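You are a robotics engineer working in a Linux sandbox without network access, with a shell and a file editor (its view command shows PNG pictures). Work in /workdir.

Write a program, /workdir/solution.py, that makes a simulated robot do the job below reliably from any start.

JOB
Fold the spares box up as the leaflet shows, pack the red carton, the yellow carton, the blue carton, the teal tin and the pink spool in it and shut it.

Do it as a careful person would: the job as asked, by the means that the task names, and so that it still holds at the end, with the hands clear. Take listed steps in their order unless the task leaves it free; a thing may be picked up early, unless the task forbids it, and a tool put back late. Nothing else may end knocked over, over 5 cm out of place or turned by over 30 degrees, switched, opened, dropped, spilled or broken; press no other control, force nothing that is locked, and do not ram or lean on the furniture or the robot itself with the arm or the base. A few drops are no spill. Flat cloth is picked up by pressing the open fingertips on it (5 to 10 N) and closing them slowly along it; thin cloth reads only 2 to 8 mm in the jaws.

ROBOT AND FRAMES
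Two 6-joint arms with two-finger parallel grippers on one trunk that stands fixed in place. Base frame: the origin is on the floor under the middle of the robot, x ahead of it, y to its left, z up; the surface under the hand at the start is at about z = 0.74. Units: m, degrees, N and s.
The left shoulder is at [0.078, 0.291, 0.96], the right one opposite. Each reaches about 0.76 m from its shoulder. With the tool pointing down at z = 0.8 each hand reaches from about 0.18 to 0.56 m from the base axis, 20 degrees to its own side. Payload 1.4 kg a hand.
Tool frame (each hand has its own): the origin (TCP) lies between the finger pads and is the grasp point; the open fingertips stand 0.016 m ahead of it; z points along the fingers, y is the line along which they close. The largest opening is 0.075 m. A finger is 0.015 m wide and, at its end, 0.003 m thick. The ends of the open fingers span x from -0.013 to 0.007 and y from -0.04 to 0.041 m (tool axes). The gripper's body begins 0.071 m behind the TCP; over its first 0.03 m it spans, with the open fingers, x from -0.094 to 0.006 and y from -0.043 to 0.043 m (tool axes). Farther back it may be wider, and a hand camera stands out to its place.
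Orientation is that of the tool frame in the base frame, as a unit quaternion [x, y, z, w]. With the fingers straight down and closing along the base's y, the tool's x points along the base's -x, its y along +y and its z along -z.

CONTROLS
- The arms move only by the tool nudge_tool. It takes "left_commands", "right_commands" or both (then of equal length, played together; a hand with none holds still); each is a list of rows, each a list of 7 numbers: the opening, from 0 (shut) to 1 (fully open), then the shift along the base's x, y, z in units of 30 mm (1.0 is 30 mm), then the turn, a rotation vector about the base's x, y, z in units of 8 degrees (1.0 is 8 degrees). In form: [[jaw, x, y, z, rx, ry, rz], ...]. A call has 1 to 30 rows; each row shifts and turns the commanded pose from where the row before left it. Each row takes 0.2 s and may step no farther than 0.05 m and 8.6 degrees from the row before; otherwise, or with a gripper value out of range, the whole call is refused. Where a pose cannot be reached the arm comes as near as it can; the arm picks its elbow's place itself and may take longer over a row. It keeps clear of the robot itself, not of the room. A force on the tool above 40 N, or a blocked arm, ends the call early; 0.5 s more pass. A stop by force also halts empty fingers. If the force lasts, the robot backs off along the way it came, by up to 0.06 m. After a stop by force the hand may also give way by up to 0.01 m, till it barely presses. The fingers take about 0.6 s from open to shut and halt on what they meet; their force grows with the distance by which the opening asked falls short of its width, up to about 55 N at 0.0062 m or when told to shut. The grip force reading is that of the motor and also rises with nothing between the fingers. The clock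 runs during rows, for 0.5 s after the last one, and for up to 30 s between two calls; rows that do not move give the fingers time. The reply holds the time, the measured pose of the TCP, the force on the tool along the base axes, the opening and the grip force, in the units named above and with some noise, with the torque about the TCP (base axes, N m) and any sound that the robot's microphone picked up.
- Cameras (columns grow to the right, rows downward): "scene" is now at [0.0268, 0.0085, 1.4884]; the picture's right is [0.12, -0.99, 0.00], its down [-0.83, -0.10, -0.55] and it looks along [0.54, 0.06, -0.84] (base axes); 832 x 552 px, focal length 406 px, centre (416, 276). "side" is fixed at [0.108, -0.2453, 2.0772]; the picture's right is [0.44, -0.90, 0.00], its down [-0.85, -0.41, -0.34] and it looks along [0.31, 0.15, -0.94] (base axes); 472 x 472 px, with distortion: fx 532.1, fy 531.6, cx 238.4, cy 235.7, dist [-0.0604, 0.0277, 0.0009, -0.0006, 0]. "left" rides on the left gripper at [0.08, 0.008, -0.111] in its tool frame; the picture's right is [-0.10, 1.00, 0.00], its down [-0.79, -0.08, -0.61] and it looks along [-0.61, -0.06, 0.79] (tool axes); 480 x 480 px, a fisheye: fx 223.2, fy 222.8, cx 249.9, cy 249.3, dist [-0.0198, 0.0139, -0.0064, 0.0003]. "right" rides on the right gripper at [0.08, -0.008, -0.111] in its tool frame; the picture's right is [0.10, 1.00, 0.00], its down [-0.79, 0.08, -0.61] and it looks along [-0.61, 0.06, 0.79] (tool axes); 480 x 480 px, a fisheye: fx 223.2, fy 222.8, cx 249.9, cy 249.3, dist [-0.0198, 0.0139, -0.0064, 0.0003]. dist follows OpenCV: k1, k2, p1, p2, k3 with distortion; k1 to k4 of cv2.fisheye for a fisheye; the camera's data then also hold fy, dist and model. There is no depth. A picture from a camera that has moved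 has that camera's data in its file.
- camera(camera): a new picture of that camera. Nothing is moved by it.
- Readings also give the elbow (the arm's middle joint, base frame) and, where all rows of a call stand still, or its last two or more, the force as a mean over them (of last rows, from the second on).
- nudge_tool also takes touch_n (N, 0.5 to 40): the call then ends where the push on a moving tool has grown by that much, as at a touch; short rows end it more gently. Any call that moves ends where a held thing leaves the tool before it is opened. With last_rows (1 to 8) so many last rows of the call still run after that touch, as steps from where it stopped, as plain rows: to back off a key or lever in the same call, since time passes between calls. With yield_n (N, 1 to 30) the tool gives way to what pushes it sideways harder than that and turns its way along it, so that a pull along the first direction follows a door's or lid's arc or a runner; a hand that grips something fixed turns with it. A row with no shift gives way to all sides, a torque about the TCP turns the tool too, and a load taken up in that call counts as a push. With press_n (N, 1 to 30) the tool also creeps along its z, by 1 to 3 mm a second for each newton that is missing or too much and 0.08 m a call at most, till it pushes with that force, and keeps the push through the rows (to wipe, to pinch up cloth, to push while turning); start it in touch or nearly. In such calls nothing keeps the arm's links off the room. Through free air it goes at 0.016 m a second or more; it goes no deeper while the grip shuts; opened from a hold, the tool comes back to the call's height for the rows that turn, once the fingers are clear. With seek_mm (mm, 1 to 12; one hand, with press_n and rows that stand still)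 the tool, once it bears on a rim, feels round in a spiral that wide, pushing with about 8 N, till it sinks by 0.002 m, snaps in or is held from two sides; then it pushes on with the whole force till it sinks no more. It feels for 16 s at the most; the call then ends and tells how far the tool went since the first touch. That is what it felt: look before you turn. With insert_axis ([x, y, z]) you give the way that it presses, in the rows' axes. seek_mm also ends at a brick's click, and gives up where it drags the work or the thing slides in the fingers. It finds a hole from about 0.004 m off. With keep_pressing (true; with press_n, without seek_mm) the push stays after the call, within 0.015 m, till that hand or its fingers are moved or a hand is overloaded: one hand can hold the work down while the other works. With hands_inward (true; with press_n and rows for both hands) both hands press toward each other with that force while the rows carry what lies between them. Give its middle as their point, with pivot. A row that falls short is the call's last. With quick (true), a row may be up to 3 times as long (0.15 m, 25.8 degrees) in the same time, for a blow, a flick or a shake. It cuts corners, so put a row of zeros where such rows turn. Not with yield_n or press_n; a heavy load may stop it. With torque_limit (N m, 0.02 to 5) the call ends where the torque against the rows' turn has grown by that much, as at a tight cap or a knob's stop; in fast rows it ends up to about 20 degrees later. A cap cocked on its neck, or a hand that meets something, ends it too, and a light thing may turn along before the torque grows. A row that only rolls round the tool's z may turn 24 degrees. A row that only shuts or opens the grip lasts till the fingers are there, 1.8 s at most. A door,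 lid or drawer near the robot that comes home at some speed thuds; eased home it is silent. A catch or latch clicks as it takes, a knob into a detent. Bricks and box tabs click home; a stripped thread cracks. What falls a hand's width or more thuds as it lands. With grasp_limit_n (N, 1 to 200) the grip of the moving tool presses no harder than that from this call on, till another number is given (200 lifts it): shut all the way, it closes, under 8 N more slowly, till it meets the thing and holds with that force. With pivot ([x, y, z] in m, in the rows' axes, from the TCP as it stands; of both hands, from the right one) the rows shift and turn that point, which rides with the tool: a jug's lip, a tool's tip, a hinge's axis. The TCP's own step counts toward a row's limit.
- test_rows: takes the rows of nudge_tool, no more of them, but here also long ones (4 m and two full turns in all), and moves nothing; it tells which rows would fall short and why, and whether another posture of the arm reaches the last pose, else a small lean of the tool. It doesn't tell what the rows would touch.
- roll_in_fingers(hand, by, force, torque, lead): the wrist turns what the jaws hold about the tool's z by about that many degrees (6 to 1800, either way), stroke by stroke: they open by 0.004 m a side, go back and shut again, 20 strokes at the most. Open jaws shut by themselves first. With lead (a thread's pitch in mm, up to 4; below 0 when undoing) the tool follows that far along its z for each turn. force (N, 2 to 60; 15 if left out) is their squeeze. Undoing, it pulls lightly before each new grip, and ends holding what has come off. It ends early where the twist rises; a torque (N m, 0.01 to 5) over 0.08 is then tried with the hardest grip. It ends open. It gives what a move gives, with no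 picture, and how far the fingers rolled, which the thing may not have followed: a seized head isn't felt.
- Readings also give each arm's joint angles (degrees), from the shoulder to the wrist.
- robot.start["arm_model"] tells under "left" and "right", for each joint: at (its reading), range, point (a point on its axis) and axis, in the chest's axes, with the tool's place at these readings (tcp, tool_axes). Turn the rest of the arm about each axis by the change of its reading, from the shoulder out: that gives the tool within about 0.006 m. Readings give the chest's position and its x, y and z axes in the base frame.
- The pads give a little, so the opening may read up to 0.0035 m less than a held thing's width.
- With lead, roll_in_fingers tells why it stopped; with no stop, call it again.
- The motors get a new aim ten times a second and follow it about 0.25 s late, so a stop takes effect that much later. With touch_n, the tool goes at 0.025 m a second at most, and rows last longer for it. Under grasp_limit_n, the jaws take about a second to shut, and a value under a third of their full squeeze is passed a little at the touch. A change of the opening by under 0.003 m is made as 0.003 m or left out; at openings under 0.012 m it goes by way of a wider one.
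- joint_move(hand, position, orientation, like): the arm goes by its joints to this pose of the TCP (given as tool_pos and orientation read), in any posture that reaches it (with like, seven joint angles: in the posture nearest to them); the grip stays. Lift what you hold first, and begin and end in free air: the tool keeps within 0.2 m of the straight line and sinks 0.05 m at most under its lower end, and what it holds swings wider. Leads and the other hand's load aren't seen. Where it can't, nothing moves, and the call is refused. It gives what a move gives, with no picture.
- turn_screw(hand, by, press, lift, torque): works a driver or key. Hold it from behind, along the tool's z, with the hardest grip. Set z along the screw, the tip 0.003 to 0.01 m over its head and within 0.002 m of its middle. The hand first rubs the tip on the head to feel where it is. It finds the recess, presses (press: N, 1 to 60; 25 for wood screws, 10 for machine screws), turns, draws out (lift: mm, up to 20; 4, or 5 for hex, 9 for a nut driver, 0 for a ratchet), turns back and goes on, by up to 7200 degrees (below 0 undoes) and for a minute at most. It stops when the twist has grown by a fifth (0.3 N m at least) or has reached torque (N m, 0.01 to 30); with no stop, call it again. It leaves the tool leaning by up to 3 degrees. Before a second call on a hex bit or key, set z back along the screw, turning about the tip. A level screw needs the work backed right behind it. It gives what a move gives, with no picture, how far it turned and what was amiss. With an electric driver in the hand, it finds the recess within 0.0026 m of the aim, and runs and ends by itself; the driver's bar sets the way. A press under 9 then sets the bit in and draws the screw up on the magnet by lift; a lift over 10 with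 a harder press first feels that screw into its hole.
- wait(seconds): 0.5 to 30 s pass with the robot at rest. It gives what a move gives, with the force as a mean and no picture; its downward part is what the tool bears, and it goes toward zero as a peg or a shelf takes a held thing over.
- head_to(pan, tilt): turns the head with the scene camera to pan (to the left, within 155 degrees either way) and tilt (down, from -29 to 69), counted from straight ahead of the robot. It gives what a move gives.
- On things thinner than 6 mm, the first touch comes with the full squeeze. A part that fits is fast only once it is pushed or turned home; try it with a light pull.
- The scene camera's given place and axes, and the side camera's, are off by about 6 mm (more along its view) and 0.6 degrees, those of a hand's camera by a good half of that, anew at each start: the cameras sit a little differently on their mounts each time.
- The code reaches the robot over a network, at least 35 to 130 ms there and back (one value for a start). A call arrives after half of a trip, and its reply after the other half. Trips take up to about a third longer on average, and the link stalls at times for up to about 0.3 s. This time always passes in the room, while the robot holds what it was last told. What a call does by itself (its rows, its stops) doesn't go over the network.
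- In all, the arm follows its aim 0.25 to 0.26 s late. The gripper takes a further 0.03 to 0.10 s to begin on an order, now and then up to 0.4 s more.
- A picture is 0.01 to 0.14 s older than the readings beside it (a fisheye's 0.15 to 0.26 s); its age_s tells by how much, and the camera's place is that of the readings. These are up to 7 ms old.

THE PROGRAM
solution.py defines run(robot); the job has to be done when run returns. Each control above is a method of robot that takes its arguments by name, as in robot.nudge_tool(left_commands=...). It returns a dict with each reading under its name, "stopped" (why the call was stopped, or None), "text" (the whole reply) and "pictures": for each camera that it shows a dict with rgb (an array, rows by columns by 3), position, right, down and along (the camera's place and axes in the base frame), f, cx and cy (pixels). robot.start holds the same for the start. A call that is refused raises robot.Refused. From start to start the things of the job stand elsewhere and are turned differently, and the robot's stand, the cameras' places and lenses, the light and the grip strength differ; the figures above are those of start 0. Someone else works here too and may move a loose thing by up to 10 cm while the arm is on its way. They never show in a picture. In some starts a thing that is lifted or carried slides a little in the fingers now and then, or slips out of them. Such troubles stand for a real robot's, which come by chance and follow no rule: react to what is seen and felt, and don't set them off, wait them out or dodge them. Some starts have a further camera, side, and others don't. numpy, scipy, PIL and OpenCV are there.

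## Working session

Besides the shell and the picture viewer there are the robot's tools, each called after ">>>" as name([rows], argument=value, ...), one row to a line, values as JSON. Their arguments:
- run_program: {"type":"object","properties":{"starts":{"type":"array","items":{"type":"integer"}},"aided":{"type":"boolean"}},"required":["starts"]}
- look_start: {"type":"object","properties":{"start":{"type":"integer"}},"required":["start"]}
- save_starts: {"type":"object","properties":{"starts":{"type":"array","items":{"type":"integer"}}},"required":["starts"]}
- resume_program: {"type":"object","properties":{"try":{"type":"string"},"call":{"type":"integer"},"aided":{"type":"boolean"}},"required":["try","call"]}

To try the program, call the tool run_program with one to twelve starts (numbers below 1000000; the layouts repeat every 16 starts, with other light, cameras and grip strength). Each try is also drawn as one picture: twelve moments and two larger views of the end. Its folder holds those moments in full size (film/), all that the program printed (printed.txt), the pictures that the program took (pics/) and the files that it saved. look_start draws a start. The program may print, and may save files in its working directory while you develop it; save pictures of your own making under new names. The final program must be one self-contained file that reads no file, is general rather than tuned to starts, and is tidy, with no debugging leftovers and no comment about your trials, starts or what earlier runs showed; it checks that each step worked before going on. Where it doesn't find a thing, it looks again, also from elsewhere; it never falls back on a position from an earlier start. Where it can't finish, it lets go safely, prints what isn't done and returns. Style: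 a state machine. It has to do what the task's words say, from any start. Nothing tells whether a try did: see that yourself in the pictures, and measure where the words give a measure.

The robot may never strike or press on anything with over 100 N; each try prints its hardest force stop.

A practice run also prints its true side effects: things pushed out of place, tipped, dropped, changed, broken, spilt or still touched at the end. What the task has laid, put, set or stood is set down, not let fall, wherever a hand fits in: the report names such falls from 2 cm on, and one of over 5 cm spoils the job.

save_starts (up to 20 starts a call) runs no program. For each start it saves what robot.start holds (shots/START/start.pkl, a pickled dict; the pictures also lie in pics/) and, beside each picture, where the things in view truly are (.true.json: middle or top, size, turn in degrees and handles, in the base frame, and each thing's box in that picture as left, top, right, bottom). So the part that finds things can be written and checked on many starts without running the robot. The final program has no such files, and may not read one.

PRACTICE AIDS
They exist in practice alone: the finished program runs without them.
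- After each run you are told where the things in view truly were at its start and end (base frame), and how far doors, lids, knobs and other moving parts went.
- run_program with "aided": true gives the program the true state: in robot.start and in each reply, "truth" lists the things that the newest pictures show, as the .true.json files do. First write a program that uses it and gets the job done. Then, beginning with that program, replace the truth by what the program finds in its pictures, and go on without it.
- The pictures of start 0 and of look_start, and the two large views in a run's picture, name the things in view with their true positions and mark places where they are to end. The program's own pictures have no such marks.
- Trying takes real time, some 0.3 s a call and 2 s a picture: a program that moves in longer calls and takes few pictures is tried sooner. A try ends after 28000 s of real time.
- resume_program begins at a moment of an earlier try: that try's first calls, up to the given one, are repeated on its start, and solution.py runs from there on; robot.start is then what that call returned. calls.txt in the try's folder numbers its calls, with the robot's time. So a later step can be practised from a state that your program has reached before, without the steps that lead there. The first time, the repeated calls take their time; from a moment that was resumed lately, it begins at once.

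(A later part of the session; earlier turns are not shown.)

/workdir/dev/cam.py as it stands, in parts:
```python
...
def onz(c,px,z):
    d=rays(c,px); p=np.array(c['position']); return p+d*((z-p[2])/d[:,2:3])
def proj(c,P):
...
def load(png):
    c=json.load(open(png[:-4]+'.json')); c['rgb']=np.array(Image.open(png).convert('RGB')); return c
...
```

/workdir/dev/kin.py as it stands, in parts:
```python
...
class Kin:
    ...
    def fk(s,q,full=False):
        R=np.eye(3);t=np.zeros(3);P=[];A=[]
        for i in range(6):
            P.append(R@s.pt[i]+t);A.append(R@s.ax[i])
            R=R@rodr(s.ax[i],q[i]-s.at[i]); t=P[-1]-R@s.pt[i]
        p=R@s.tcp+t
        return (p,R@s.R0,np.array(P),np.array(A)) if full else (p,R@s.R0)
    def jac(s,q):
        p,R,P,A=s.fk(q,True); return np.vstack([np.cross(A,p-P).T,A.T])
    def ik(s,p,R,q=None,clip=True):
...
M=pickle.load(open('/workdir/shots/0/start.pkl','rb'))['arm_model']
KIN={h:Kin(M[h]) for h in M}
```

```bash
cd /workdir
cat > dev/lib1.py <<'E'
import numpy as np, pickle
from scipy.spatial.transform import Rotation as Rot
np.set_printoptions(precision=1,suppress=True,linewidth=200)
DOWN=Rot.from_quat([0,1,0,0])
H=('left','right')
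def ori(yaw=0,pitch=0,roll=0):
    return Rot.from_euler('ZYZ',[yaw,-pitch,roll],degrees=True)*DOWN
AB={'right side':'Sn','left side':'Sf','right front ear':'FEn','left front ear':'FEf','right back ear':'BEn','left back ear':'BEf','front wall':'FW','wall top':'WT','inner wall':'IW','back wall':'BW','lid':'L','right lid wing':'Wn','left lid wing':'Wf','lid flap':'Fl'}
LOG=open('log.txt','w')
def log(*a): print(*a,file=LOG,flush=True)
class R2:
    def __init__(s,robot):
        s.r=robot; s.last=robot.start; s.p={};s.q={};s.T={};s.out=[];s.n=0
        if 'left_tool_pos' not in s.last: s.last=robot.wait(seconds=0.5)
        for h in H: s.sync(h)
        s.j={h:min(1,s.last[h+'_grip_width']/0.075) for h in H}
        s.take(s.last); s.frame()
    def frame(s):
        b=s.T['spares box']; s.o=np.array(b['centre'][:2]+[0.74]); s.yaw=(b['yaw']+360)%360-180; s.B=Rot.from_euler('z',s.yaw,degrees=True)
    def W(s,u,v,z): return s.o+s.B.apply([u/1000,v/1000,z/1000])
    def O(s,*a): return s.B*ori(*a)
    def tip(s,uvz,o,j=0,off=(-2,0,15)):
        q=s.O(*o) if isinstance(o,tuple) else s.B*o
        return (s.W(*uvz)-q.apply(np.array(off)/1000),q,j)
    def sync(s,h): s.p[h]=np.array(s.last[h+'_tool_pos']); s.q[h]=Rot.from_quat(s.last[h+'_orientation'])
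    def take(s,r):
        s.cur={t['name']:t for t in r.get('truth',[])}; s.T.update(s.cur)
    def ang(s):
        b=s.cur.get('spares box')
        return ' '.join('%s=%.0f'%(AB[n[11:]],t['now']) for n,t in sorted(s.cur.items()) if 'now' in t and abs(t['now'])>0.6)+(' box %s %s %s'%(b['centre'],b['yaw'],b['tilt']) if b else '')
    def shot(s,*cs):
        for c in cs:
            r=s.r.camera(camera=c); s.n+=1; r['last']=s.last; s.take(r); s.out.append(r); log(s.n,'shot',c,s.ang())
        pickle.dump(s.out,open('out.pkl','wb'))
    def wait(s,t):
        s.last=s.r.wait(seconds=t); s.n+=1; s.take(s.last); log(s.n,'wait',s.last['time_s'],s.ang())
    def go(s,tag='',step=0.04,rstep=8,hold=0,kw={},**t):
        t={h:(v if isinstance(v,list) else [v]) for h,v in t.items()}
        rows={h:[] for h in t}
        for k in range(max(map(len,t.values()))):
            n=1;d={}
            for h,w in t.items():
                p,q,j=w[min(k,len(w)-1)]
                p=s.p[h] if p is None else np.array(p,float); q=s.q[h] if q is None else q; j=s.j[h] if j is None else j
                dp=p-s.p[h]; dr=(q*s.q[h].inv()).as_rotvec(degrees=True)
                n=max(n,int(np.ceil(np.linalg.norm(dp)/step)),int(np.ceil(np.linalg.norm(dr)/rstep)))
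                d[h]=(dp,dr,min(1,max(0,j))); s.p[h]=p;s.q[h]=q;s.j[h]=j
            for h,(dp,dr,j) in d.items(): rows[h]+=[[j,*(dp/n/0.03),*(dr/n/8)]]*n
        for h in rows: rows[h]+=[[rows[h][-1][0],0,0,0,0,0,0]]*hold
        for i in range(0,len(rows[h]),30):
            r=s.last=s.r.nudge_tool(**{h+'_commands':[[float(x) for x in r] for r in v[i:i+30]] for h,v in rows.items()},**kw); s.n+=1
            ex=[l for l in r['text'].split('\n') if not l.startswith(('time_s','left_','right_','chest','head','left joints','right joints'))]
            if ex: log('   !',ex)
            if r['stopped'] or 'out of reach' in r['text']:
                for h in t: s.sync(h)
                break
        s.take(r)
        log(s.n,tag,r['time_s'],*['%s tip%s dev%s r%s F%s w%.1f'%(h[0].upper(),1000*s.B.inv().apply(np.array(r[h+'_tool_pos'])+Rot.from_quat(r[h+'_orientation']).apply([-.002,0,.015])-s.o),1000*s.B.inv().apply(np.array(r[h+'_tool_pos'])-s.p[h]),(Rot.from_quat(r[h+'_orientation'])*s.q[h].inv()).as_rotvec(degrees=True),np.array(r[h+'_ft_force']),r[h+'_grip_width']*1000) for h in t],s.ang())
        return r
E
cat dev/lib1.py > solution.py; cat >> solution.py <<'E'
def run(robot):
    R=R2(robot)
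    oL=(-45,35,0); oR=(0,0,90)
    R.go(left=R.tip((30,70,60),oL),right=R.tip((-162,-50,40),oR),hold=2)
    for z in (15,10,5,0,-5,-10): R.go(left=R.tip((30,70,z),oL),step=.01)
    for z in (15,10,5,2,-1,-4): R.go(right=R.tip((-162,-50,z),oR),step=.01)
    R.shot('right','scene')
    for u in (-158,-154,-150,-146,-142): R.go(right=R.tip((u,-50,-3),oR),step=.01)
    for a in (10,20,30,45,60,75,90):
        t=np.radians(a); R.go(f'a{a}',right=R.tip((-101.5-41*np.cos(t),-50,-3+45*np.sin(t)),oR),step=.005)
    R.shot('right','scene')
    R.go('back',right=R.tip((-160,-50,42),oR),step=.01); R.wait(3); R.wait(10)
    for u in (-80,-65):
        R.go('back',right=R.tip((-160,-50,25),oR),step=.01)
        R.go('over',right=[R.tip((-110,-50,30),oR),R.tip((u,-50,25),oR)],step=.01)
        R.go('back',right=R.tip((-160,-50,30),oR),step=.01); R.wait(3); R.wait(10)
    R.wait(30)
E
```

```text
(no output)
```

>>> run_program(starts=[11], aided=true)

```text
start 11: the program ran to its end; ended at 115 s after 43 calls; force stops 0; side effects: spares is still touched; picture: runs/005_start11/film.png
truly, at the start (base frame, m): spares box middle [0.439, -0.161, 0.741], turned -179.0 degrees; red carton middle [0.283, 0.11, 0.751], turned -91.0 degrees; spares box inside top [0.439, -0.163, 0.743], turned -179.0 degrees; yellow carton middle [0.372, 0.09, 0.751], turned -105.0 degrees; blue carton middle [0.527, 0.086, 0.751], turned -97.0 degrees; teal tin middle [0.365, 0.164, 0.751], turned -97.0 degrees; pink spool middle [0.477, 0.172, 0.748], turned -100.0 degrees; spares box right side middle [0.313, -0.163, 0.741], turned to 0.0 degrees (shut 90.0, open 0.0); spares box right back ear middle [0.316, -0.279, 0.741], turned to 0.0 degrees (shut 90.0, open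 0.0); spares box right front ear middle [0.311, -0.046, 0.741], turned to -0.0 degrees (shut 90.0, open 0.0); spares box back wall middle [0.442, -0.277, 0.741], turned to -0.0 degrees (shut 90.0, open 0.0); spares box front wall middle [0.437, -0.045, 0.741], turned to -0.0 degrees (shut 90.0, open 0.0); spares box wall top middle [0.437, -0.017, 0.741], turned to -0.0 degrees (shut 90.0, open 0.0); spares box inner wall middle [0.436, 0.011, 0.741], turned to 0.0 degrees (shut 90.0, open 0.0); spares box left side middle [0.566, -0.159, 0.741], turned to 0.0 degrees (shut 90.0, open 0.0); spares box left back ear middle [0.568, -0.274, 0.741], turned to 0.0 degrees (shut 90.0, open 0.0)
truly, at the end (base frame, m): spares box middle [0.446, -0.164, 0.741], turned -179.0 degrees; red carton middle [0.283, 0.11, 0.751], turned -91.0 degrees; spares box inside top [0.446, -0.166, 0.743], turned -179.0 degrees; yellow carton middle [0.372, 0.09, 0.751], turned -105.0 degrees; blue carton middle [0.527, 0.086, 0.751], turned -97.0 degrees; teal tin middle [0.365, 0.164, 0.751], turned -97.0 degrees; pink spool middle [0.477, 0.172, 0.748], turned -100.0 degrees; spares box front wall middle [0.444, -0.048, 0.742], turned to 0.0 degrees (shut 90.0, open 0.0); spares box wall top middle [0.443, -0.02, 0.742], turned to -0.0 degrees (shut 90.0, open 0.0); spares box right back ear middle [0.322, -0.282, 0.742], turned to 0.0 degrees (shut 90.0, open 0.0); spares box right side middle [0.32, -0.167, 0.742], turned to 0.3 degrees (shut 90.0, open 0.0); spares box inner wall middle [0.443, 0.007, 0.742], turned to -0.0 degrees (shut 90.0, open 0.0); spares box left front ear middle [0.57, -0.045, 0.742], turned to 0.0 degrees (shut 90.0, open 0.0); spares box left side middle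 [0.572, -0.162, 0.742], turned to 0.0 degrees (shut 90.0, open 0.0); spares box right front ear middle [0.318, -0.049, 0.742], turned to -0.0 degrees (shut 90.0, open 0.0); spares box back wall middle [0.448, -0.281, 0.741], turned to -0.0 degrees (shut 90.0, open 0.0)
truly, parts that move: spares box right side turns from 90 (shut) to 0 (open) degrees: 0 at the start, 0 to 0.3 on the way, 0.3 at the end; spares box right back ear turns from 90 (shut) to 0 (open) degrees: 0 at the start, 0 to 0 on the way, 0 at the end; spares box right front ear turns from 90 (shut) to 0 (open) degrees: -0 at the start, -0 to -0 on the way, -0 at the end; spares box back wall turns from 90 (shut) to 0 (open) degrees: -0 at the start, -0 to -0 on the way, -0 at the end; spares box front wall turns from 90 (shut) to 0 (open) degrees: -0 at the start, -0 to -0 on the way, 0 at the end; spares box wall top turns from 90 (shut) to 0 (open) degrees: -0 at the start, -0 to -0 on the way, -0 at the end; spares box inner wall turns from 90 (shut) to 0 (open) degrees: 0 at the start, 0 to 0 on the way, -0 at the end; spares box left side turns from 90 (shut) to 0 (open) degrees: 0 at the start, 0 to 0 on the way, 0 at the end
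```

```bash
cd /workdir; cat $(ls -d runs/* | tail -1)/log.txt
```

```text
1  4.2 L tip[29.  71.3 61.4] dev[-1.   1.3  1.4] r[-0.1  0.   0.1] F[-1.2  0.6 -0.2] w0.0 R tip[-162.3  -50.9   39.9] dev[-0.2 -0.9 -0.1] r[ 0.1  0.2 -0.4] F[ 2.4  0.6 -0.4] w0.0  box [0.439, -0.161, 0.741] -179.0 0
2  5.9 L tip[31.6 69.1 17.6] dev[ 1.5 -0.9  2.6] r[-0.3 -0.2  0.2] F[-0.4  0.7  0.7] w0.0  box [0.439, -0.161, 0.741] -179.0 0
3  6.7 L tip[30.1 69.7 11.5] dev[ 0.1 -0.2  1.5] r[-0.2 -0.1 -0. ] F[ 0.  -0.4  0.3] w0.0  box [0.439, -0.161, 0.741] -179.0 0
4  7.5 L tip[31.  69.2  8.5] dev[ 1.  -0.7  3.5] r[-0.4 -0.2  0.1] F[ 0.2 -0.2  0.2] w0.0  box [0.439, -0.161, 0.742] -179.0 0
5  8.3 L tip[32.2 67.7  8.5] dev[ 2.1 -2.2  8.4] r[-0.7 -0.5  0. ] F[-1.1  0.7  2.1] w0.0  box [0.44, -0.161, 0.742] -179.0 0
6  9.2 L tip[34.3 66.1  8.1] dev[ 4.1 -3.7 12.8] r[-1.2 -1.1  0. ] F[-0.9  0.7  3.9] w0.0  box [0.441, -0.162, 0.741] -179.0 0
7  10.0 L tip[36.6 63.8  7.9] dev[ 6.3 -5.9 17.5] r[-1.5 -1.6  0.1] F[-2.7  2.   3.5] w0.0  box [0.442, -0.164, 0.742] -179.0 0
8  11.2 R tip[-161.2  -49.7   15.8] dev[0.8 0.2 0.8] r[ 0.3 -0.2 -0. ] F[-1.4 -0.2  1.2] w0.0  box [0.442, -0.164, 0.741] -179.0 0
9  12.1 R tip[-160.9  -50.2   11.7] dev[ 1.1 -0.3  1.7] r[ 0.2 -0.1 -0.2] F[-0.7  0.1  0.2] w0.0  box [0.442, -0.164, 0.741] -179.0 0
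10  12.9 R tip[-161.5  -50.1    6.4] dev[ 0.5 -0.2  1.4] r[ 0.2 -0.1 -0.2] F[-0.2  0.2  0. ] w0.0  box [0.442, -0.164, 0.741] -179.0 0
11  13.7 R tip[-161.7  -49.9    3.2] dev[0.3 0.  1.2] r[ 0.2  0.  -0.1] F[ 0.  -1.3  0.3] w0.0  box [0.442, -0.164, 0.741] -179.0 0
12  14.5 R tip[-161.3  -49.4    0.3] dev[0.7 0.5 1.3] r[ 0.2  0.  -0.1] F[ 0.6  0.3 -0.1] w0.0  box [0.442, -0.164, 0.741] -179.0 0
13  15.3 R tip[-161.1  -49.6   -1. ] dev[0.9 0.3 3. ] r[ 0.2 -0.1 -0.1] F[-0.1 -0.4  4.4] w0.0  box [0.442, -0.164, 0.741] -179.0 0
14 shot right  box [0.442, -0.164, 0.741] -179.0 0
15 shot scene  box [0.442, -0.164, 0.741] -179.0 0
16  16.4 R tip[-160.3  -50.8   -1.1] dev[-2.2 -0.8  1.9] r[ 0.1  0.2 -0.2] F[-0.8  0.3  2.9] w0.0  box [0.442, -0.164, 0.741] -179.0 0
17  17.3 R tip[-160.   -51.    -1.2] dev[-5.7 -0.9  1.8] r[-0.2  1.  -0.2] F[-2.6  0.4  2.2] w0.0  box [0.442, -0.164, 0.741] -179.0 0
18  18.1 R tip[-159.7  -51.3   -1.3] dev[-9.3 -1.2  1.7] r[-0.2  1.8 -0.2] F[-3.4  0.6  2.5] w0.0  box [0.442, -0.164, 0.741] -179.0 0
19  18.9 R tip[-154.   -51.2   -1. ] dev[-7.7 -1.2  2. ] r[-0.   1.5 -0.2] F[-2.2  1.2  0.2] w0.0  box [0.443, -0.164, 0.742] -179.0 0
20  19.7 R tip[-152.4  -52.1   -0.9] dev[-10.   -2.1   2.1] r[-0.1  1.9 -0.4] F[-1.5 -0.2  2.1] w0.0  box [0.444, -0.164, 0.741] -179.0 0
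21 a10 20.8 R tip[-150.   -50.9    2.9] dev[-7.8 -0.9 -1.9] r[-0.   1.5 -0.4] F[ 0.2 -0.1 -0.5] w0.0  box [0.446, -0.164, 0.742] -179.0 0
22 a20 21.8 R tip[-142.6  -48.7   10.9] dev[-2.4  1.2 -1.5] r[ 0.5  0.7 -0.2] F[0.  0.5 0.1] w0.0  box [0.446, -0.164, 0.742] -179.0 0
23 a30 22.8 R tip[-140.3  -49.3   17.7] dev[-3.1  0.5 -1.8] r[ 0.5  0.7 -0.1] F[-0.3 -0.2 -1. ] w0.0  box [0.446, -0.164, 0.742] -179.0 0
24 a45 24.1 R tip[-133.4  -48.2   27.1] dev[-2.7  1.7 -1.7] r[0.5 0.7 0.1] F[ 1.5  0.1 -2.4] w0.0  box [0.446, -0.164, 0.742] -179.0 0
25 a60 25.3 R tip[-124.2  -48.6   34.7] dev[-2.1  1.3 -1.3] r[ 0.6  0.4 -0.1] F[ 0.1  0.  -1.3] w0.0  box [0.446, -0.164, 0.742] -179.0 0
26 a75 26.5 R tip[-113.3  -48.5   40.8] dev[-1.2  1.3  0.3] r[ 0.8  0.2 -0.1] F[-1.6 -0.2  0. ] w0.0  box [0.446, -0.164, 0.742] -179.0 0
27 a90 27.7 R tip[-103.2  -47.2   42.1] dev[-1.7  2.6  0.1] r[0.7 0.1 0.1] F[-2.8 -2.   0.8] w0.0  box [0.446, -0.164, 0.741] -179.0 0
28 shot right  box [0.446, -0.164, 0.741] -179.0 0
29 shot scene  box [0.446, -0.164, 0.741] -179.0 0
30 back 29.8 R tip[-161.4  -49.    41.5] dev[-1.2  0.9 -0.5] r[ 0.5  0.7 -0. ] F[ 1.6  0.7 -0.4] w0.0  box [0.446, -0.164, 0.741] -179.0 0
31 wait 33.5  box [0.446, -0.164, 0.741] -179.0 0
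32 wait 44.1  box [0.446, -0.164, 0.741] -179.0 0
33 back 45.1 R tip[-160.2  -48.    26. ] dev[-0.1  1.8  1. ] r[ 0.7  0.2 -0.1] F[ 0.5 -0.2  0.5] w0.0  box [0.446, -0.164, 0.741] -179.0 0
34 over 47.8 R tip[-81.9 -48.2  25.4] dev[-1.9  1.6  0.4] r[ 0.7  0.1 -0. ] F[-1.  -0.6  0. ] w0.0  box [0.446, -0.164, 0.741] -179.0 0
35 back 50.2 R tip[-161.7  -50.2   29.8] dev[-1.5 -0.3 -0.2] r[ 0.5  0.7 -0.1] F[ 2.6  1.  -2. ] w0.0  box [0.446, -0.164, 0.741] -179.0 0
36 wait 53.8  box [0.446, -0.164, 0.741] -179.0 0
37 wait 64.4  box [0.446, -0.164, 0.741] -179.0 0
38 back 65.2 R tip[-160.3  -49.3   26.9] dev[-0.2  0.5  1.9] r[ 0.8  0.2 -0. ] F[-0.6  0.   0.4] w0.0  box [0.446, -0.164, 0.741] -179.0 0
   ! ['right hand out of reach, approached as far as the arm can: row 11 (row 11: the arm would meet the other arm; short by 0.004 m and 0.0 degrees)']
39 over 68.0 R tip[-72.7 -50.3  25.6] dev[0. 0. 0.] r[0. 0. 0.] F[-1.2  0.2 -0.8] w0.0  box [0.446, -0.164, 0.741] -179.0 0
40 back 70.5 R tip[-157.6  -51.2   29.5] dev[ 2.5 -1.1 -0.5] r[-0.6  0.1 -0.2] F[ 1.6  1.  -1.7] w0.0  box [0.446, -0.164, 0.741] -179.0 0
41 wait 74.1  box [0.446, -0.164, 0.741] -179.0 0
42 wait 84.7  box [0.446, -0.164, 0.741] -179.0 0
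43 wait 115.3  box [0.446, -0.164, 0.741] -179.0 0
```

```bash
cd /workdir/dev; python3 - <<'E'
from kin import *
np.set_printoptions(precision=2,suppress=True)
for K in ([80,80,80,10,10,10],[80,80,80,40,10,10]):
  for h,p,o in (('left',[0.46,-0.085,0.76],ori(-44,35)),('right',[0.28,-0.21,0.755],ori(1,0,90))):
    k=KIN[h]; q,e=k.ik(np.array(p),o.as_matrix()); J=k.jac(q); C=J@np.diag(1/np.array(K,float))@J.T
    print(h,np.degrees(q),e); print(C[:3,:3]*1000); print(np.linalg.inv(C[:3,:3]*1000)@({'left':[6.3,-5.9,17.5],'right':[-9.3,-1.2,1.7]}[h]))
E
cd ..; cat > dev/lib2.py <<'E'
def rodr(a,t):
    K=np.array([[0,-a[2],a[1]],[a[2],0,-a[0]],[-a[1],a[0],0]]); return np.eye(3)+np.sin(t)*K+(1-np.cos(t))*K@K
E
sed -n '/^class Kin/,/^def ori/p' dev/kin.py | head -n -1 >> dev/lib2.py
python3 - <<'E' >> dev/lib2.py
import pickle
print('M=',pickle.load(open('/workdir/shots/0/start.pkl','rb'))['arm_model'])
print('''KIN={h:Kin(M[h]) for h in M}
def push(R,h,t,F):
    p,q,j=t; k=KIN[h]; a,e=k.ik(p,q.as_matrix())
    if e>1e-3: log('IK fail',h,e,np.degrees(a))
    F=R.B.apply(F); a=a+k.jac(a).T@np.r_[F,np.cross(q.apply([0,0,.015]),F)]/np.array([80,80,80,10,10,10.]); p,m=k.fk(a)
    return p,Rot.from_matrix(m),j
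''')
E
cat dev/lib1.py dev/lib2.py > solution.py; cat >> solution.py <<'E'
def run(robot):
    R=R2(robot)
    oL=(-45,25,0); oR=(0,15,90); off=(-2,-37.5,15)
    if R.O(*oR).apply([0,1,0])[0]<0: off=(-2,37.5,15)
    T=lambda p,F=(0,0,0):push(R,'right',R.tip(p,oR,1,off),F)
    R.go(left=R.tip((50,75,60),oL),right=T((-162,-50,40)),hold=2)
    R.go(left=R.tip((50,75,8),oL),step=.02)
    R.go(left=push(R,'left',R.tip((50,75,8),oL),(0,0,-12)),step=.01,hold=2)
    for z in (10,4,-2): R.go(right=T((-162,-50,z)),step=.01)
    R.shot('right','scene')
    R.go(right=T((-150,-50,-1)),step=.01)
    R.go(right=T((-150,-50,-1),(5,0,0)),step=.01)
    for a in (10,20,30,45,60,75,90):
        t=np.radians(a); f=max(0,5-a/12); R.go(f'a{a}',right=T((-101.5-48*np.cos(t),-50,-1+(49-a/9)*np.sin(t)),(f,0,0)),step=.005)
        if a==30: R.shot('right')
    R.shot('right','scene')
    R.go('back',right=T((-140,-50,40)),step=.01); R.wait(3); R.wait(10)
    for u in (-80,-65):
        R.go('back',right=T((-150,-50,25)),step=.01)
        R.go('over',right=[T((-110,-50,30)),T((u,-50,25))],step=.01)
        R.go('back',right=T((-150,-50,30)),step=.01); R.wait(3); R.wait(10)
    R.wait(30)
E
```

```text
left [43.89 55.11 79.38 10.5  89.94 -0.09] 8.843962712068777e-08
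[[ 6.9  -0.08  3.6 ]
 [-0.08  6.89 -3.47]
 [ 3.6  -3.47  5.89]]
[-1.63  1.59  4.91]
right [ 31.43  21.67 138.52  19.82  90.   -59.57] 6.631118006647887e-08
[[ 7.48  2.46  0.9 ]
 [ 2.46  5.02 -0.19]
 [ 0.9  -0.19  0.94]]
[-2.01  0.89  3.91]
left [43.89 55.11 79.38 10.5  89.94 -0.09] 8.843962712068777e-08
[[ 4.98  1.77  2.38]
 [ 1.77  5.11 -2.29]
 [ 2.38 -2.29  5.11]]
[-1.68  1.64  4.94]
right [ 31.43  21.67 138.52  19.82  90.   -59.57] 6.631118006647887e-08
[[4.33 0.53 1.25]
 [0.53 3.84 0.02]
 [1.25 0.02 0.9 ]]
[-4.52  0.26  8.11]
```

>>> run_program(starts=[11], aided=true)

```text
start 11: the program ran to its end; ended at 108 s after 34 calls; force stops 0; side effects: spares is still touched; picture: runs/006_start11/film.png
truly, at the start (base frame, m): spares box middle [0.439, -0.161, 0.741], turned -179.0 degrees; red carton middle [0.283, 0.11, 0.751], turned -91.0 degrees; spares box inside top [0.439, -0.163, 0.743], turned -179.0 degrees; yellow carton middle [0.372, 0.09, 0.751], turned -105.0 degrees; blue carton middle [0.527, 0.086, 0.751], turned -97.0 degrees; teal tin middle [0.365, 0.164, 0.751], turned -97.0 degrees; pink spool middle [0.477, 0.172, 0.748], turned -100.0 degrees; spares box right side middle [0.313, -0.163, 0.741], turned to 0.0 degrees (shut 90.0, open 0.0); spares box right back ear middle [0.316, -0.279, 0.741], turned to 0.0 degrees (shut 90.0, open 0.0); spares box right front ear middle [0.311, -0.046, 0.741], turned to -0.0 degrees (shut 90.0, open 0.0); spares box back wall middle [0.442, -0.277, 0.741], turned to -0.0 degrees (shut 90.0, open 0.0); spares box front wall middle [0.437, -0.045, 0.741], turned to -0.0 degrees (shut 90.0, open 0.0); spares box wall top middle [0.437, -0.017, 0.741], turned to -0.0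 degrees (shut 90.0, open 0.0); spares box inner wall middle [0.436, 0.011, 0.741], turned to 0.0 degrees (shut 90.0, open 0.0); spares box left side middle [0.566, -0.159, 0.741], turned to 0.0 degrees (shut 90.0, open 0.0); spares box left back ear middle [0.568, -0.274, 0.741], turned to 0.0 degrees (shut 90.0, open 0.0)
truly, at the end (base frame, m): spares box middle [0.445, -0.163, 0.741], turned -176.0 degrees; red carton middle [0.283, 0.11, 0.751], turned -91.0 degrees; spares box inside top [0.445, -0.165, 0.743], turned -176.0 degrees; yellow carton middle [0.372, 0.09, 0.751], turned -105.0 degrees; blue carton middle [0.527, 0.086, 0.751], turned -97.0 degrees; teal tin middle [0.365, 0.164, 0.751], turned -97.0 degrees; pink spool middle [0.477, 0.172, 0.748], turned -100.0 degrees; spares box front wall middle [0.437, -0.047, 0.742], turned to 0.0 degrees (shut 90.0, open 0.0); spares box right side middle [0.319, -0.171, 0.742], turned to 1.1 degrees (shut 90.0, open 0.0); spares box wall top middle [0.435, -0.019, 0.742], turned to -0.0 degrees (shut 90.0, open 0.0); spares box right back ear middle [0.326, -0.286, 0.742], turned to -0.0 degrees (shut 90.0, open 0.0); spares box left front ear middle [0.563, -0.038, 0.742], turned to 0.0 degrees (shut 90.0, open 0.0); spares box inner wall middle [0.434, 0.008, 0.742], turned to -0.0 degrees (shut 90.0, open 0.0); spares box left side middle [0.57, -0.155, 0.742], turned to 0.0 degrees (shut 90.0, open 0.0); spares box back wall middle [0.452, -0.279, 0.741], turned to -0.0 degrees (shut 90.0, open 0.0); spares box right front ear middle [0.311, -0.054, 0.742], turned to -0.0 degrees (shut 90.0, open 0.0)
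truly, parts that move: spares box right side turns from 90 (shut) to 0 (open) degrees: 0 at the start, 0 to 1.2 on the way, 1.1 at the end; spares box right back ear turns from 90 (shut) to 0 (open) degrees: 0 at the start, 0 to 0 on the way, -0 at the end; spares box right front ear turns from 90 (shut) to 0 (open) degrees: -0 at the start, -0 to -0 on the way, -0 at the end; spares box back wall turns from 90 (shut) to 0 (open) degrees: -0 at the start, -0 to -0 on the way, -0 at the end; spares box front wall turns from 90 (shut) to 0 (open) degrees: -0 at the start, -0 to -0 on the way, 0 at the end; spares box wall top turns from 90 (shut) to 0 (open) degrees: -0 at the start, -0 to -0 on the way, -0 at the end; spares box inner wall turns from 90 (shut) to 0 (open) degrees: 0 at the start, 0 to 0 on the way, -0 at the end; spares box left side turns from 90 (shut) to 0 (open) degrees: 0 at the start, 0 to 0 on the way, 0 at the end
```

```bash
cd /workdir; cat $(ls -d runs/* | tail -1)/log.txt
```

```text
1  4.2 L tip[49.1 74.9 62. ] dev[-0.9 -0.1  2. ] r[-0.2 -0.1  0.1] F[-4.7  3.7 -0.4] w0.0 R tip[-125.8  -51.4   50.2] dev[-0.1 -1.4  0.5] r[ 0.1 -0.1 -0.2] F[1.5 0.1 0.1] w75.0  box [0.439, -0.161, 0.741] -179.0 0
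2  5.5 L tip[50.2 74.  10.7] dev[ 0.2 -0.9  2.7] r[-0.2 -0.2  0.1] F[ 0.6 -0.1  0.5] w0.0  box [0.439, -0.161, 0.741] -179.0 0
3  8.1 L tip[47.2 76.9  5.6] dev[ 36.6 -35.   56.7] r[-7.7 -8.4 -0. ] F[ 0.4 -0.6 12.4] w0.0  box [0.439, -0.161, 0.741] -179.0 0
4  9.3 R tip[-125.   -51.1   21. ] dev[ 0.7 -1.2  1.3] r[ 0.3 -0.4 -0.2] F[-0.9  0.7  2.2] w75.0  box [0.439, -0.161, 0.741] -179.0 0
5  10.2 R tip[-125.4  -51.3   14.7] dev[ 0.3 -1.4  1. ] r[ 0.1 -0.2 -0.2] F[0.9 0.3 0.3] w75.0  box [0.439, -0.161, 0.741] -179.0 0
6  11.0 R tip[-125.6  -50.6   10.8] dev[ 0.1 -0.6  3.1] r[ 0.2 -0.3 -0.1] F[-2.1 -1.3  6.3] w75.0  box [0.439, -0.161, 0.741] -179.0 0
7 shot right  box [0.439, -0.161, 0.741] -179.0 0
8 shot scene  box [0.439, -0.161, 0.741] -179.0 0
9  12.3 R tip[-124.   -52.4    9.4] dev[-9.8 -2.4  0.8] r[-0.2  1.6 -0. ] F[-3.4  0.9  4.5] w75.0  box [0.439, -0.161, 0.741] -179.0 0
10  13.9 R tip[-109.5  -53.4   12.5] dev[-32.6 -14.8 -11.9] r[-2.9  7.   0. ] F[-3.6 -1.7 -1.5] w75.0  box [0.444, -0.163, 0.742] -177.0 0
11 a10 15.0 R tip[-91.4 -44.5  25.5] dev[-10.3  -4.4  -4.6] r[-0.5  2.1  0.2] F[-0.1  0.6 -1.7] w75.0 Sn=1 box [0.445, -0.163, 0.741] -176.0 0
12 a20 16.1 R tip[-86.8 -43.   34.1] dev[-1.9 -0.9 -1. ] r[0.1 0.2 0.1] F[-0.3  0.5 -2.5] w75.0 Sn=1 box [0.445, -0.163, 0.741] -176.0 0
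13 a30 17.2 R tip[-89.3 -45.4  38.2] dev[-1.5 -1.2 -1. ] r[-0.1  0.   0.1] F[ 0.3 -0.4 -1.3] w75.0 Sn=1 box [0.445, -0.163, 0.741] -176.0 0
14 shot right Sn=1 box [0.445, -0.163, 0.741] -176.0 0
15 a45 18.3 R tip[-91.  -47.6  43.2] dev[-1.3 -0.3 -0.3] r[-0.2  0.   0.1] F[ 1.3  1.6 -1. ] w75.0 Sn=1 box [0.445, -0.163, 0.741] -176.0 0
16 a60 19.1 R tip[-90.2 -50.   47.1] dev[-1.  -0.1  1.7] r[ 0.1 -0.4  0.1] F[-1.5 -1.1  0.3] w75.0 Sn=1 box [0.445, -0.163, 0.741] -176.0 0
17 a75 20.4 R tip[-78.6 -50.4  49.5] dev[-0.9 -0.4  1.5] r[ 0.  -0.3  0.1] F[-1.3 -0.6  0.3] w75.0 Sn=1 box [0.445, -0.163, 0.741] -176.0 0
18 a90 21.6 R tip[-65.8 -51.   49.2] dev[-0.6 -1.   1.5] r[ 0.  -0.3  0.1] F[-2.7  0.1  1.4] w75.0 Sn=1 box [0.445, -0.163, 0.741] -176.0 0
19 shot right Sn=1 box [0.445, -0.163, 0.741] -176.0 0
20 shot scene Sn=1 box [0.445, -0.163, 0.741] -176.0 0
21 back 23.3 R tip[-104.2  -51.    49. ] dev[-0.3 -1.  -0.7] r[0.1 0.5 0.2] F[ 0.8 -0.1  0.1] w75.0 Sn=1 box [0.445, -0.163, 0.741] -176.0 0
22 wait 26.9 Sn=1 box [0.445, -0.163, 0.741] -176.0 0
23 wait 37.5 Sn=1 box [0.445, -0.163, 0.741] -176.0 0
24 back 38.6 R tip[-113.3  -50.2   37.1] dev[ 0.5 -0.3  2.4] r[0.3 0.  0.2] F[ 0.8 -0.1  0.7] w75.0 Sn=1 box [0.445, -0.163, 0.741] -176.0 0
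25 over 41.0 R tip[-44.6 -50.7  36.2] dev[-0.9 -0.8  1.5] r[ 0.1 -0.4  0.1] F[-1.7 -0.7 -0.5] w75.0 Sn=1 box [0.445, -0.163, 0.741] -176.0 0
26 back 43.2 R tip[-114.3  -51.6   38.5] dev[-0.4 -1.6 -1.2] r[0.1 0.5 0.2] F[ 1.1 -0.1  0. ] w75.0 Sn=1 box [0.445, -0.163, 0.741] -176.0 0
27 wait 46.9 Sn=1 box [0.445, -0.163, 0.741] -176.0 0
28 wait 57.5 Sn=1 box [0.445, -0.163, 0.741] -176.0 0
29 back 58.3 R tip[-112.4  -50.6   36.3] dev[ 1.3 -0.7  1.6] r[ 0.3 -0.1  0.2] F[-0.1 -0.6 -0.1] w75.0 Sn=1 box [0.445, -0.163, 0.741] -176.0 0
30 over 60.9 R tip[-28.7 -51.2  35.4] dev[ 0.  -1.2  0.7] r[ 0.2 -0.3  0.2] F[-1.3 -0.2  0.1] w75.0 Sn=1 box [0.445, -0.163, 0.741] -176.0 0
31 back 63.3 R tip[-114.   -51.9   39.2] dev[-0.1 -2.  -0.5] r[0.1 0.5 0.2] F[ 1.8  0.1 -0.7] w75.0 Sn=1 box [0.445, -0.163, 0.741] -176.0 0
32 wait 67.0 Sn=1 box [0.445, -0.163, 0.741] -176.0 0
33 wait 77.6 Sn=1 box [0.445, -0.163, 0.741] -176.0 0
34 wait 108.2 Sn=1 box [0.445, -0.163, 0.741] -176.0 0
```

```bash
cd /workdir
cat > dev/mont.py <<'E'
import sys,glob,numpy as np,cv2
from PIL import Image
a=sys.argv[1:]
run=sorted(glob.glob('/workdir/runs/*'))[-1]
if a and a[0].startswith('r'): run=glob.glob('/workdir/runs/%03d*'%int(a.pop(0)[1:]))[0]
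S=480
if a and a[0].startswith('s'): S=int(a.pop(0)[1:])
fs=[f for f in sorted(glob.glob(run+'/pics/*.png')) if (int(f.split('/')[-1].split('_')[0]) in map(int,a) if a else '/000_' not in f)]
ims=[]
for f in fs:
    im=np.array(Image.open(f).convert('RGB'))
    if 'scene' in f: im=im[276-150:276+150,416-150:416+150]
    elif 'side' in f: im=im[236-130:236+130,236-130:236+130]
    else: im=im[::-1,::-1]
    im=cv2.resize(np.ascontiguousarray(im),(S,S),interpolation=cv2.INTER_CUBIC); im=(255*(im/255.)**0.8).astype(np.uint8)
    cv2.putText(im,f.split('/')[-1][:-4],(3,14),0,0.5,(0,255,255),1); ims.append(im)
n=min(len(ims),1600//S)
while len(ims)%n: ims.append(ims[0]*0)
Image.fromarray(np.vstack([np.hstack(ims[i:i+n]) for i in range(0,len(ims),n)])).save('/tmp/a.png')
E
python3 dev/mont.py 7 8 14
```

```text
Traceback (most recent call last):
  File "/workdir/dev/mont.py", line 18, in <module>
    while len(ims)%n: ims.append(ims[0]*0)
          ~~~~~~~~^~
ZeroDivisionError: integer modulo by zero
```

View /tmp/a.png

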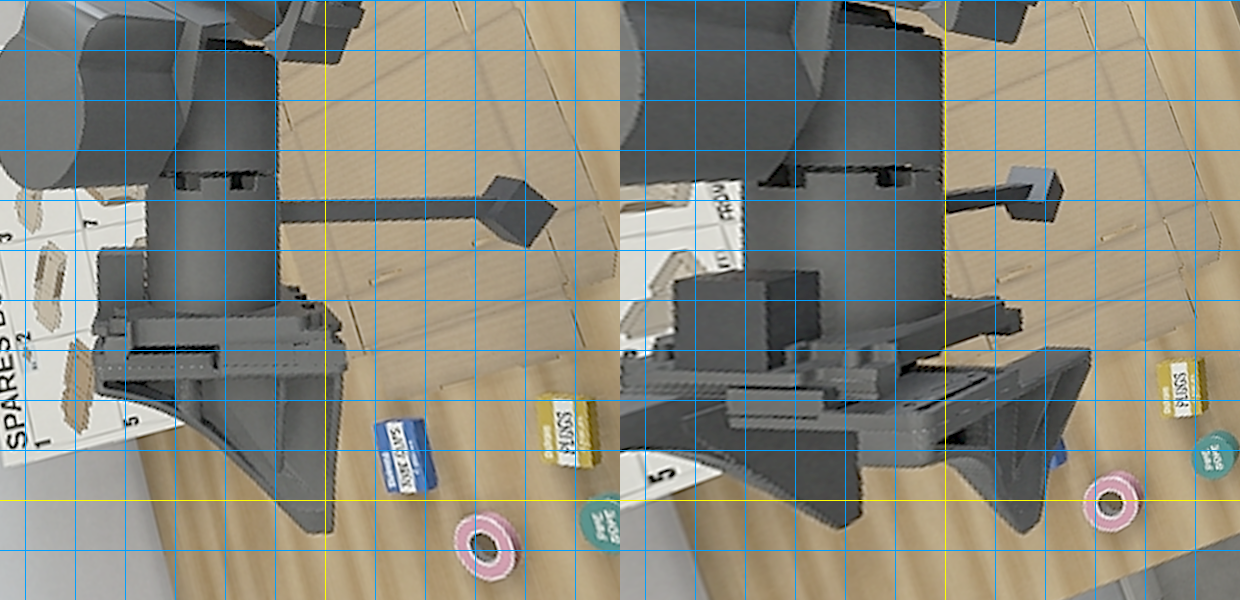

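```bash
cd /workdir; ls runs/006*/pics | grep png; cat > dev/mont.py <<'E'
# usage: mont.py [rNNN] [sSIZE] [indices into the run's shots]
import sys,glob,numpy as np,cv2
sys.path.insert(0,'/workdir/dev')
from cam import *
a=sys.argv[1:]
run=sorted(glob.glob('/workdir/runs/*'))[-1]
if a and a[0].startswith('r'): run=glob.glob('/workdir/runs/%03d*'%int(a.pop(0)[1:]))[0]
S=400
if a and a[0].startswith('s'): S=int(a.pop(0)[1:])
out=pickle.load(open(run+'/out.pkl','rb'))
ims=[];ctr=[0.44,-0.16,0.76]
for i in (map(int,a) if a else range(len(out))):
    r=out[i]; (f,c),=r['pictures'].items(); im=c['rgb']
    for t in r.get('truth',[]):
        if t['name']=='spares box': ctr=np.array(t['centre'])+[0,0,.04]
    if f in('scene','side'):
        p=proj(c,ctr); h=0.25*c['f']/np.linalg.norm(np.array(ctr)-c['position']); k=2*h/S
        im=cv2.warpAffine(im,np.array([[k,0,p[0]-h],[0,k,p[1]-h]]),(S,S),flags=cv2.INTER_CUBIC|cv2.WARP_INVERSE_MAP)
    else: im=cv2.resize(np.ascontiguousarray(im[::-1,::-1][80:,30:430]),(S,S),interpolation=cv2.INTER_CUBIC)
    im=(255*(im/255.)**0.8).astype(np.uint8)
    cv2.putText(im,f'{i} {f}',(3,14),0,0.5,(0,255,255),1); ims.append(im)
n=min(len(ims),1600//S)
while len(ims)%n: ims.append(ims[0]*0)
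Image.fromarray(np.vstack([np.hstack(ims[i:i+n]) for i in range(0,len(ims),n)])).save('/tmp/a.png')
E
python3 dev/mont.py
```

```text
000_left.png
000_right.png
000_scene.png
000_side.png
009_right.png
010_scene.png
017_right.png
022_right.png
023_scene.png
```

View /tmp/a.png

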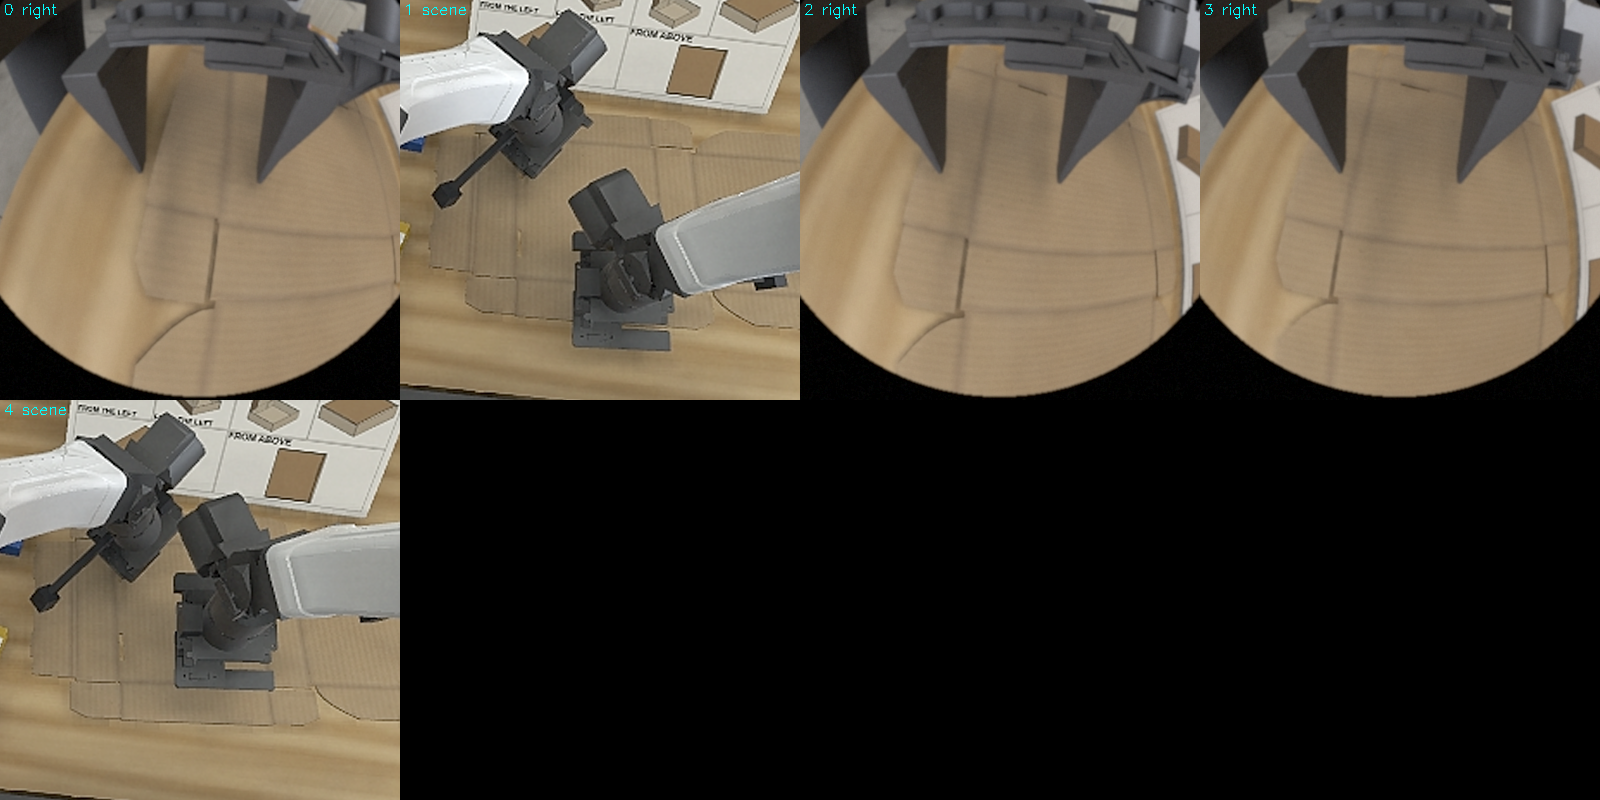

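```bash
cd /workdir; cat dev/lib1.py dev/lib2.py > solution.py; cat >> solution.py <<'E'
def run(robot):
    R=R2(robot)
    oL=(-45,25,45); oR=(0,7,90); off=(-2,-37.5,15)
    if R.O(*oR).apply([0,1,0])[0]<0: off=(-2,37.5,15)
    T=lambda p,F=(0,0,0):push(R,'right',R.tip(p,oR,1,off),F)
    V=0
    R.go(left=R.tip((80,30,60),oL),right=T((-162,V,40)),hold=2)
    R.go(left=R.tip((80,30,8),oL),step=.02)
    R.go(left=push(R,'left',R.tip((80,30,6),oL),(-1,0,-14)),step=.01,hold=2)
    for z in (10,4,-2): R.go(right=T((-160,V,z)),step=.01)
    R.shot('right','scene')
    R.go(right=T((-150,V,-1.5)),step=.01)
    R.go(right=T((-150,V,-1.5),(2,0,0)),step=.01)
    R.go(right=T((-150,V,-1.5),(4,0,0)),step=.01)
    R.shot('right')
    for a in (3,6,10,15,20,30,45,60,75):
        t=np.radians(a); f=4; R.go(f'a{a}',right=T((-101.5-48*np.cos(t),V,-1.5+48*np.sin(t)),(f*np.cos(t),0,-f*np.sin(t))),step=.005)
        if a==20: R.shot('right')
    R.shot('right')
    R.go('back',right=T((-150,V,50)),step=.01); R.wait(3); R.wait(10)
    for u in (-95,-80,-65):
        R.go('back',right=[T((-165,V,45)),T((-165,V,10))],step=.01)
        R.go('over',right=[T((-130,V,20)),T((-110,V,30)),T((u,V,28))],step=.01)
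        R.go('back',right=T((-150,V,35)),step=.01); R.wait(3); R.wait(10)
    R.wait(30)
E
```

```text
(no output)
```

>>> run_program(starts=[11], aided=true)

```text
start 11: the program ran to its end; ended at 129 s after 42 calls; force stops 0; side effects: spares is still touched; picture: runs/007_start11/film.png
truly, at the start (base frame, m): spares box middle [0.439, -0.161, 0.741], turned -179.0 degrees; red carton middle [0.283, 0.11, 0.751], turned -91.0 degrees; spares box inside top [0.439, -0.163, 0.743], turned -179.0 degrees; yellow carton middle [0.372, 0.09, 0.751], turned -105.0 degrees; blue carton middle [0.527, 0.086, 0.751], turned -97.0 degrees; teal tin middle [0.365, 0.164, 0.751], turned -97.0 degrees; pink spool middle [0.477, 0.172, 0.748], turned -100.0 degrees; spares box right side middle [0.313, -0.163, 0.741], turned to 0.0 degrees (shut 90.0, open 0.0); spares box right back ear middle [0.316, -0.279, 0.741], turned to 0.0 degrees (shut 90.0, open 0.0); spares box right front ear middle [0.311, -0.046, 0.741], turned to -0.0 degrees (shut 90.0, open 0.0); spares box back wall middle [0.442, -0.277, 0.741], turned to -0.0 degrees (shut 90.0, open 0.0); spares box front wall middle [0.437, -0.045, 0.741], turned to -0.0 degrees (shut 90.0, open 0.0); spares box wall top middle [0.437, -0.017, 0.741], turned to -0.0 degrees (shut 90.0, open 0.0); spares box inner wall middle [0.436, 0.011, 0.741], turned to 0.0 degrees (shut 90.0, open 0.0); spares box left side middle [0.566, -0.159, 0.741], turned to 0.0 degrees (shut 90.0, open 0.0); spares box left back ear middle [0.568, -0.274, 0.741], turned to 0.0 degrees (shut 90.0, open 0.0)
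truly, at the end (base frame, m): spares box middle [0.441, -0.162, 0.741], turned -179.0 degrees; red carton middle [0.283, 0.11, 0.751], turned -91.0 degrees; spares box inside top [0.441, -0.164, 0.743], turned -179.0 degrees; yellow carton middle [0.372, 0.09, 0.751], turned -105.0 degrees; blue carton middle [0.527, 0.086, 0.751], turned -97.0 degrees; teal tin middle [0.365, 0.164, 0.751], turned -97.0 degrees; pink spool middle [0.477, 0.172, 0.748], turned -100.0 degrees; spares box right side middle [0.315, -0.166, 0.742], turned to 1.1 degrees (shut 90.0, open 0.0); spares box front wall middle [0.438, -0.046, 0.742], turned to 0.0 degrees (shut 90.0, open 0.0); spares box wall top middle [0.437, -0.018, 0.742], turned to -0.0 degrees (shut 90.0, open 0.0); spares box left front ear middle [0.564, -0.042, 0.742], turned to 0.0 degrees (shut 90.0, open 0.0); spares box left side middle [0.567, -0.159, 0.742], turned to 0.0 degrees (shut 90.0, open 0.0); spares box inner wall middle [0.437, 0.009, 0.742], turned to -0.0 degrees (shut 90.0, open 0.0); spares box right back ear middle [0.318, -0.281, 0.742], turned to -0.0 degrees (shut 90.0, open 0.0); spares box right front ear middle [0.312, -0.048, 0.742], turned to -0.0 degrees (shut 90.0, open 0.0); spares box back wall middle [0.444, -0.279, 0.741], turned to 0.0 degrees (shut 90.0, open 0.0)
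truly, parts that move: spares box right side turns from 90 (shut) to 0 (open) degrees: 0 at the start, 0 to 1.1 on the way, 1.1 at the end; spares box right back ear turns from 90 (shut) to 0 (open) degrees: 0 at the start, 0 to 0 on the way, -0 at the end; spares box right front ear turns from 90 (shut) to 0 (open) degrees: -0 at the start, -0 to -0 on the way, -0 at the end; spares box back wall turns from 90 (shut) to 0 (open) degrees: -0 at the start, -0 to -0 on the way, 0 at the end; spares box front wall turns from 90 (shut) to 0 (open) degrees: -0 at the start, -0 to -0 on the way, 0 at the end; spares box wall top turns from 90 (shut) to 0 (open) degrees: -0 at the start, -0 to -0 on the way, -0 at the end; spares box inner wall turns from 90 (shut) to 0 (open) degrees: 0 at the start, 0 to 0 on the way, -0 at the end; spares box left side turns from 90 (shut) to 0 (open) degrees: 0 at the start, 0 to 0 on the way, 0 at the end
```

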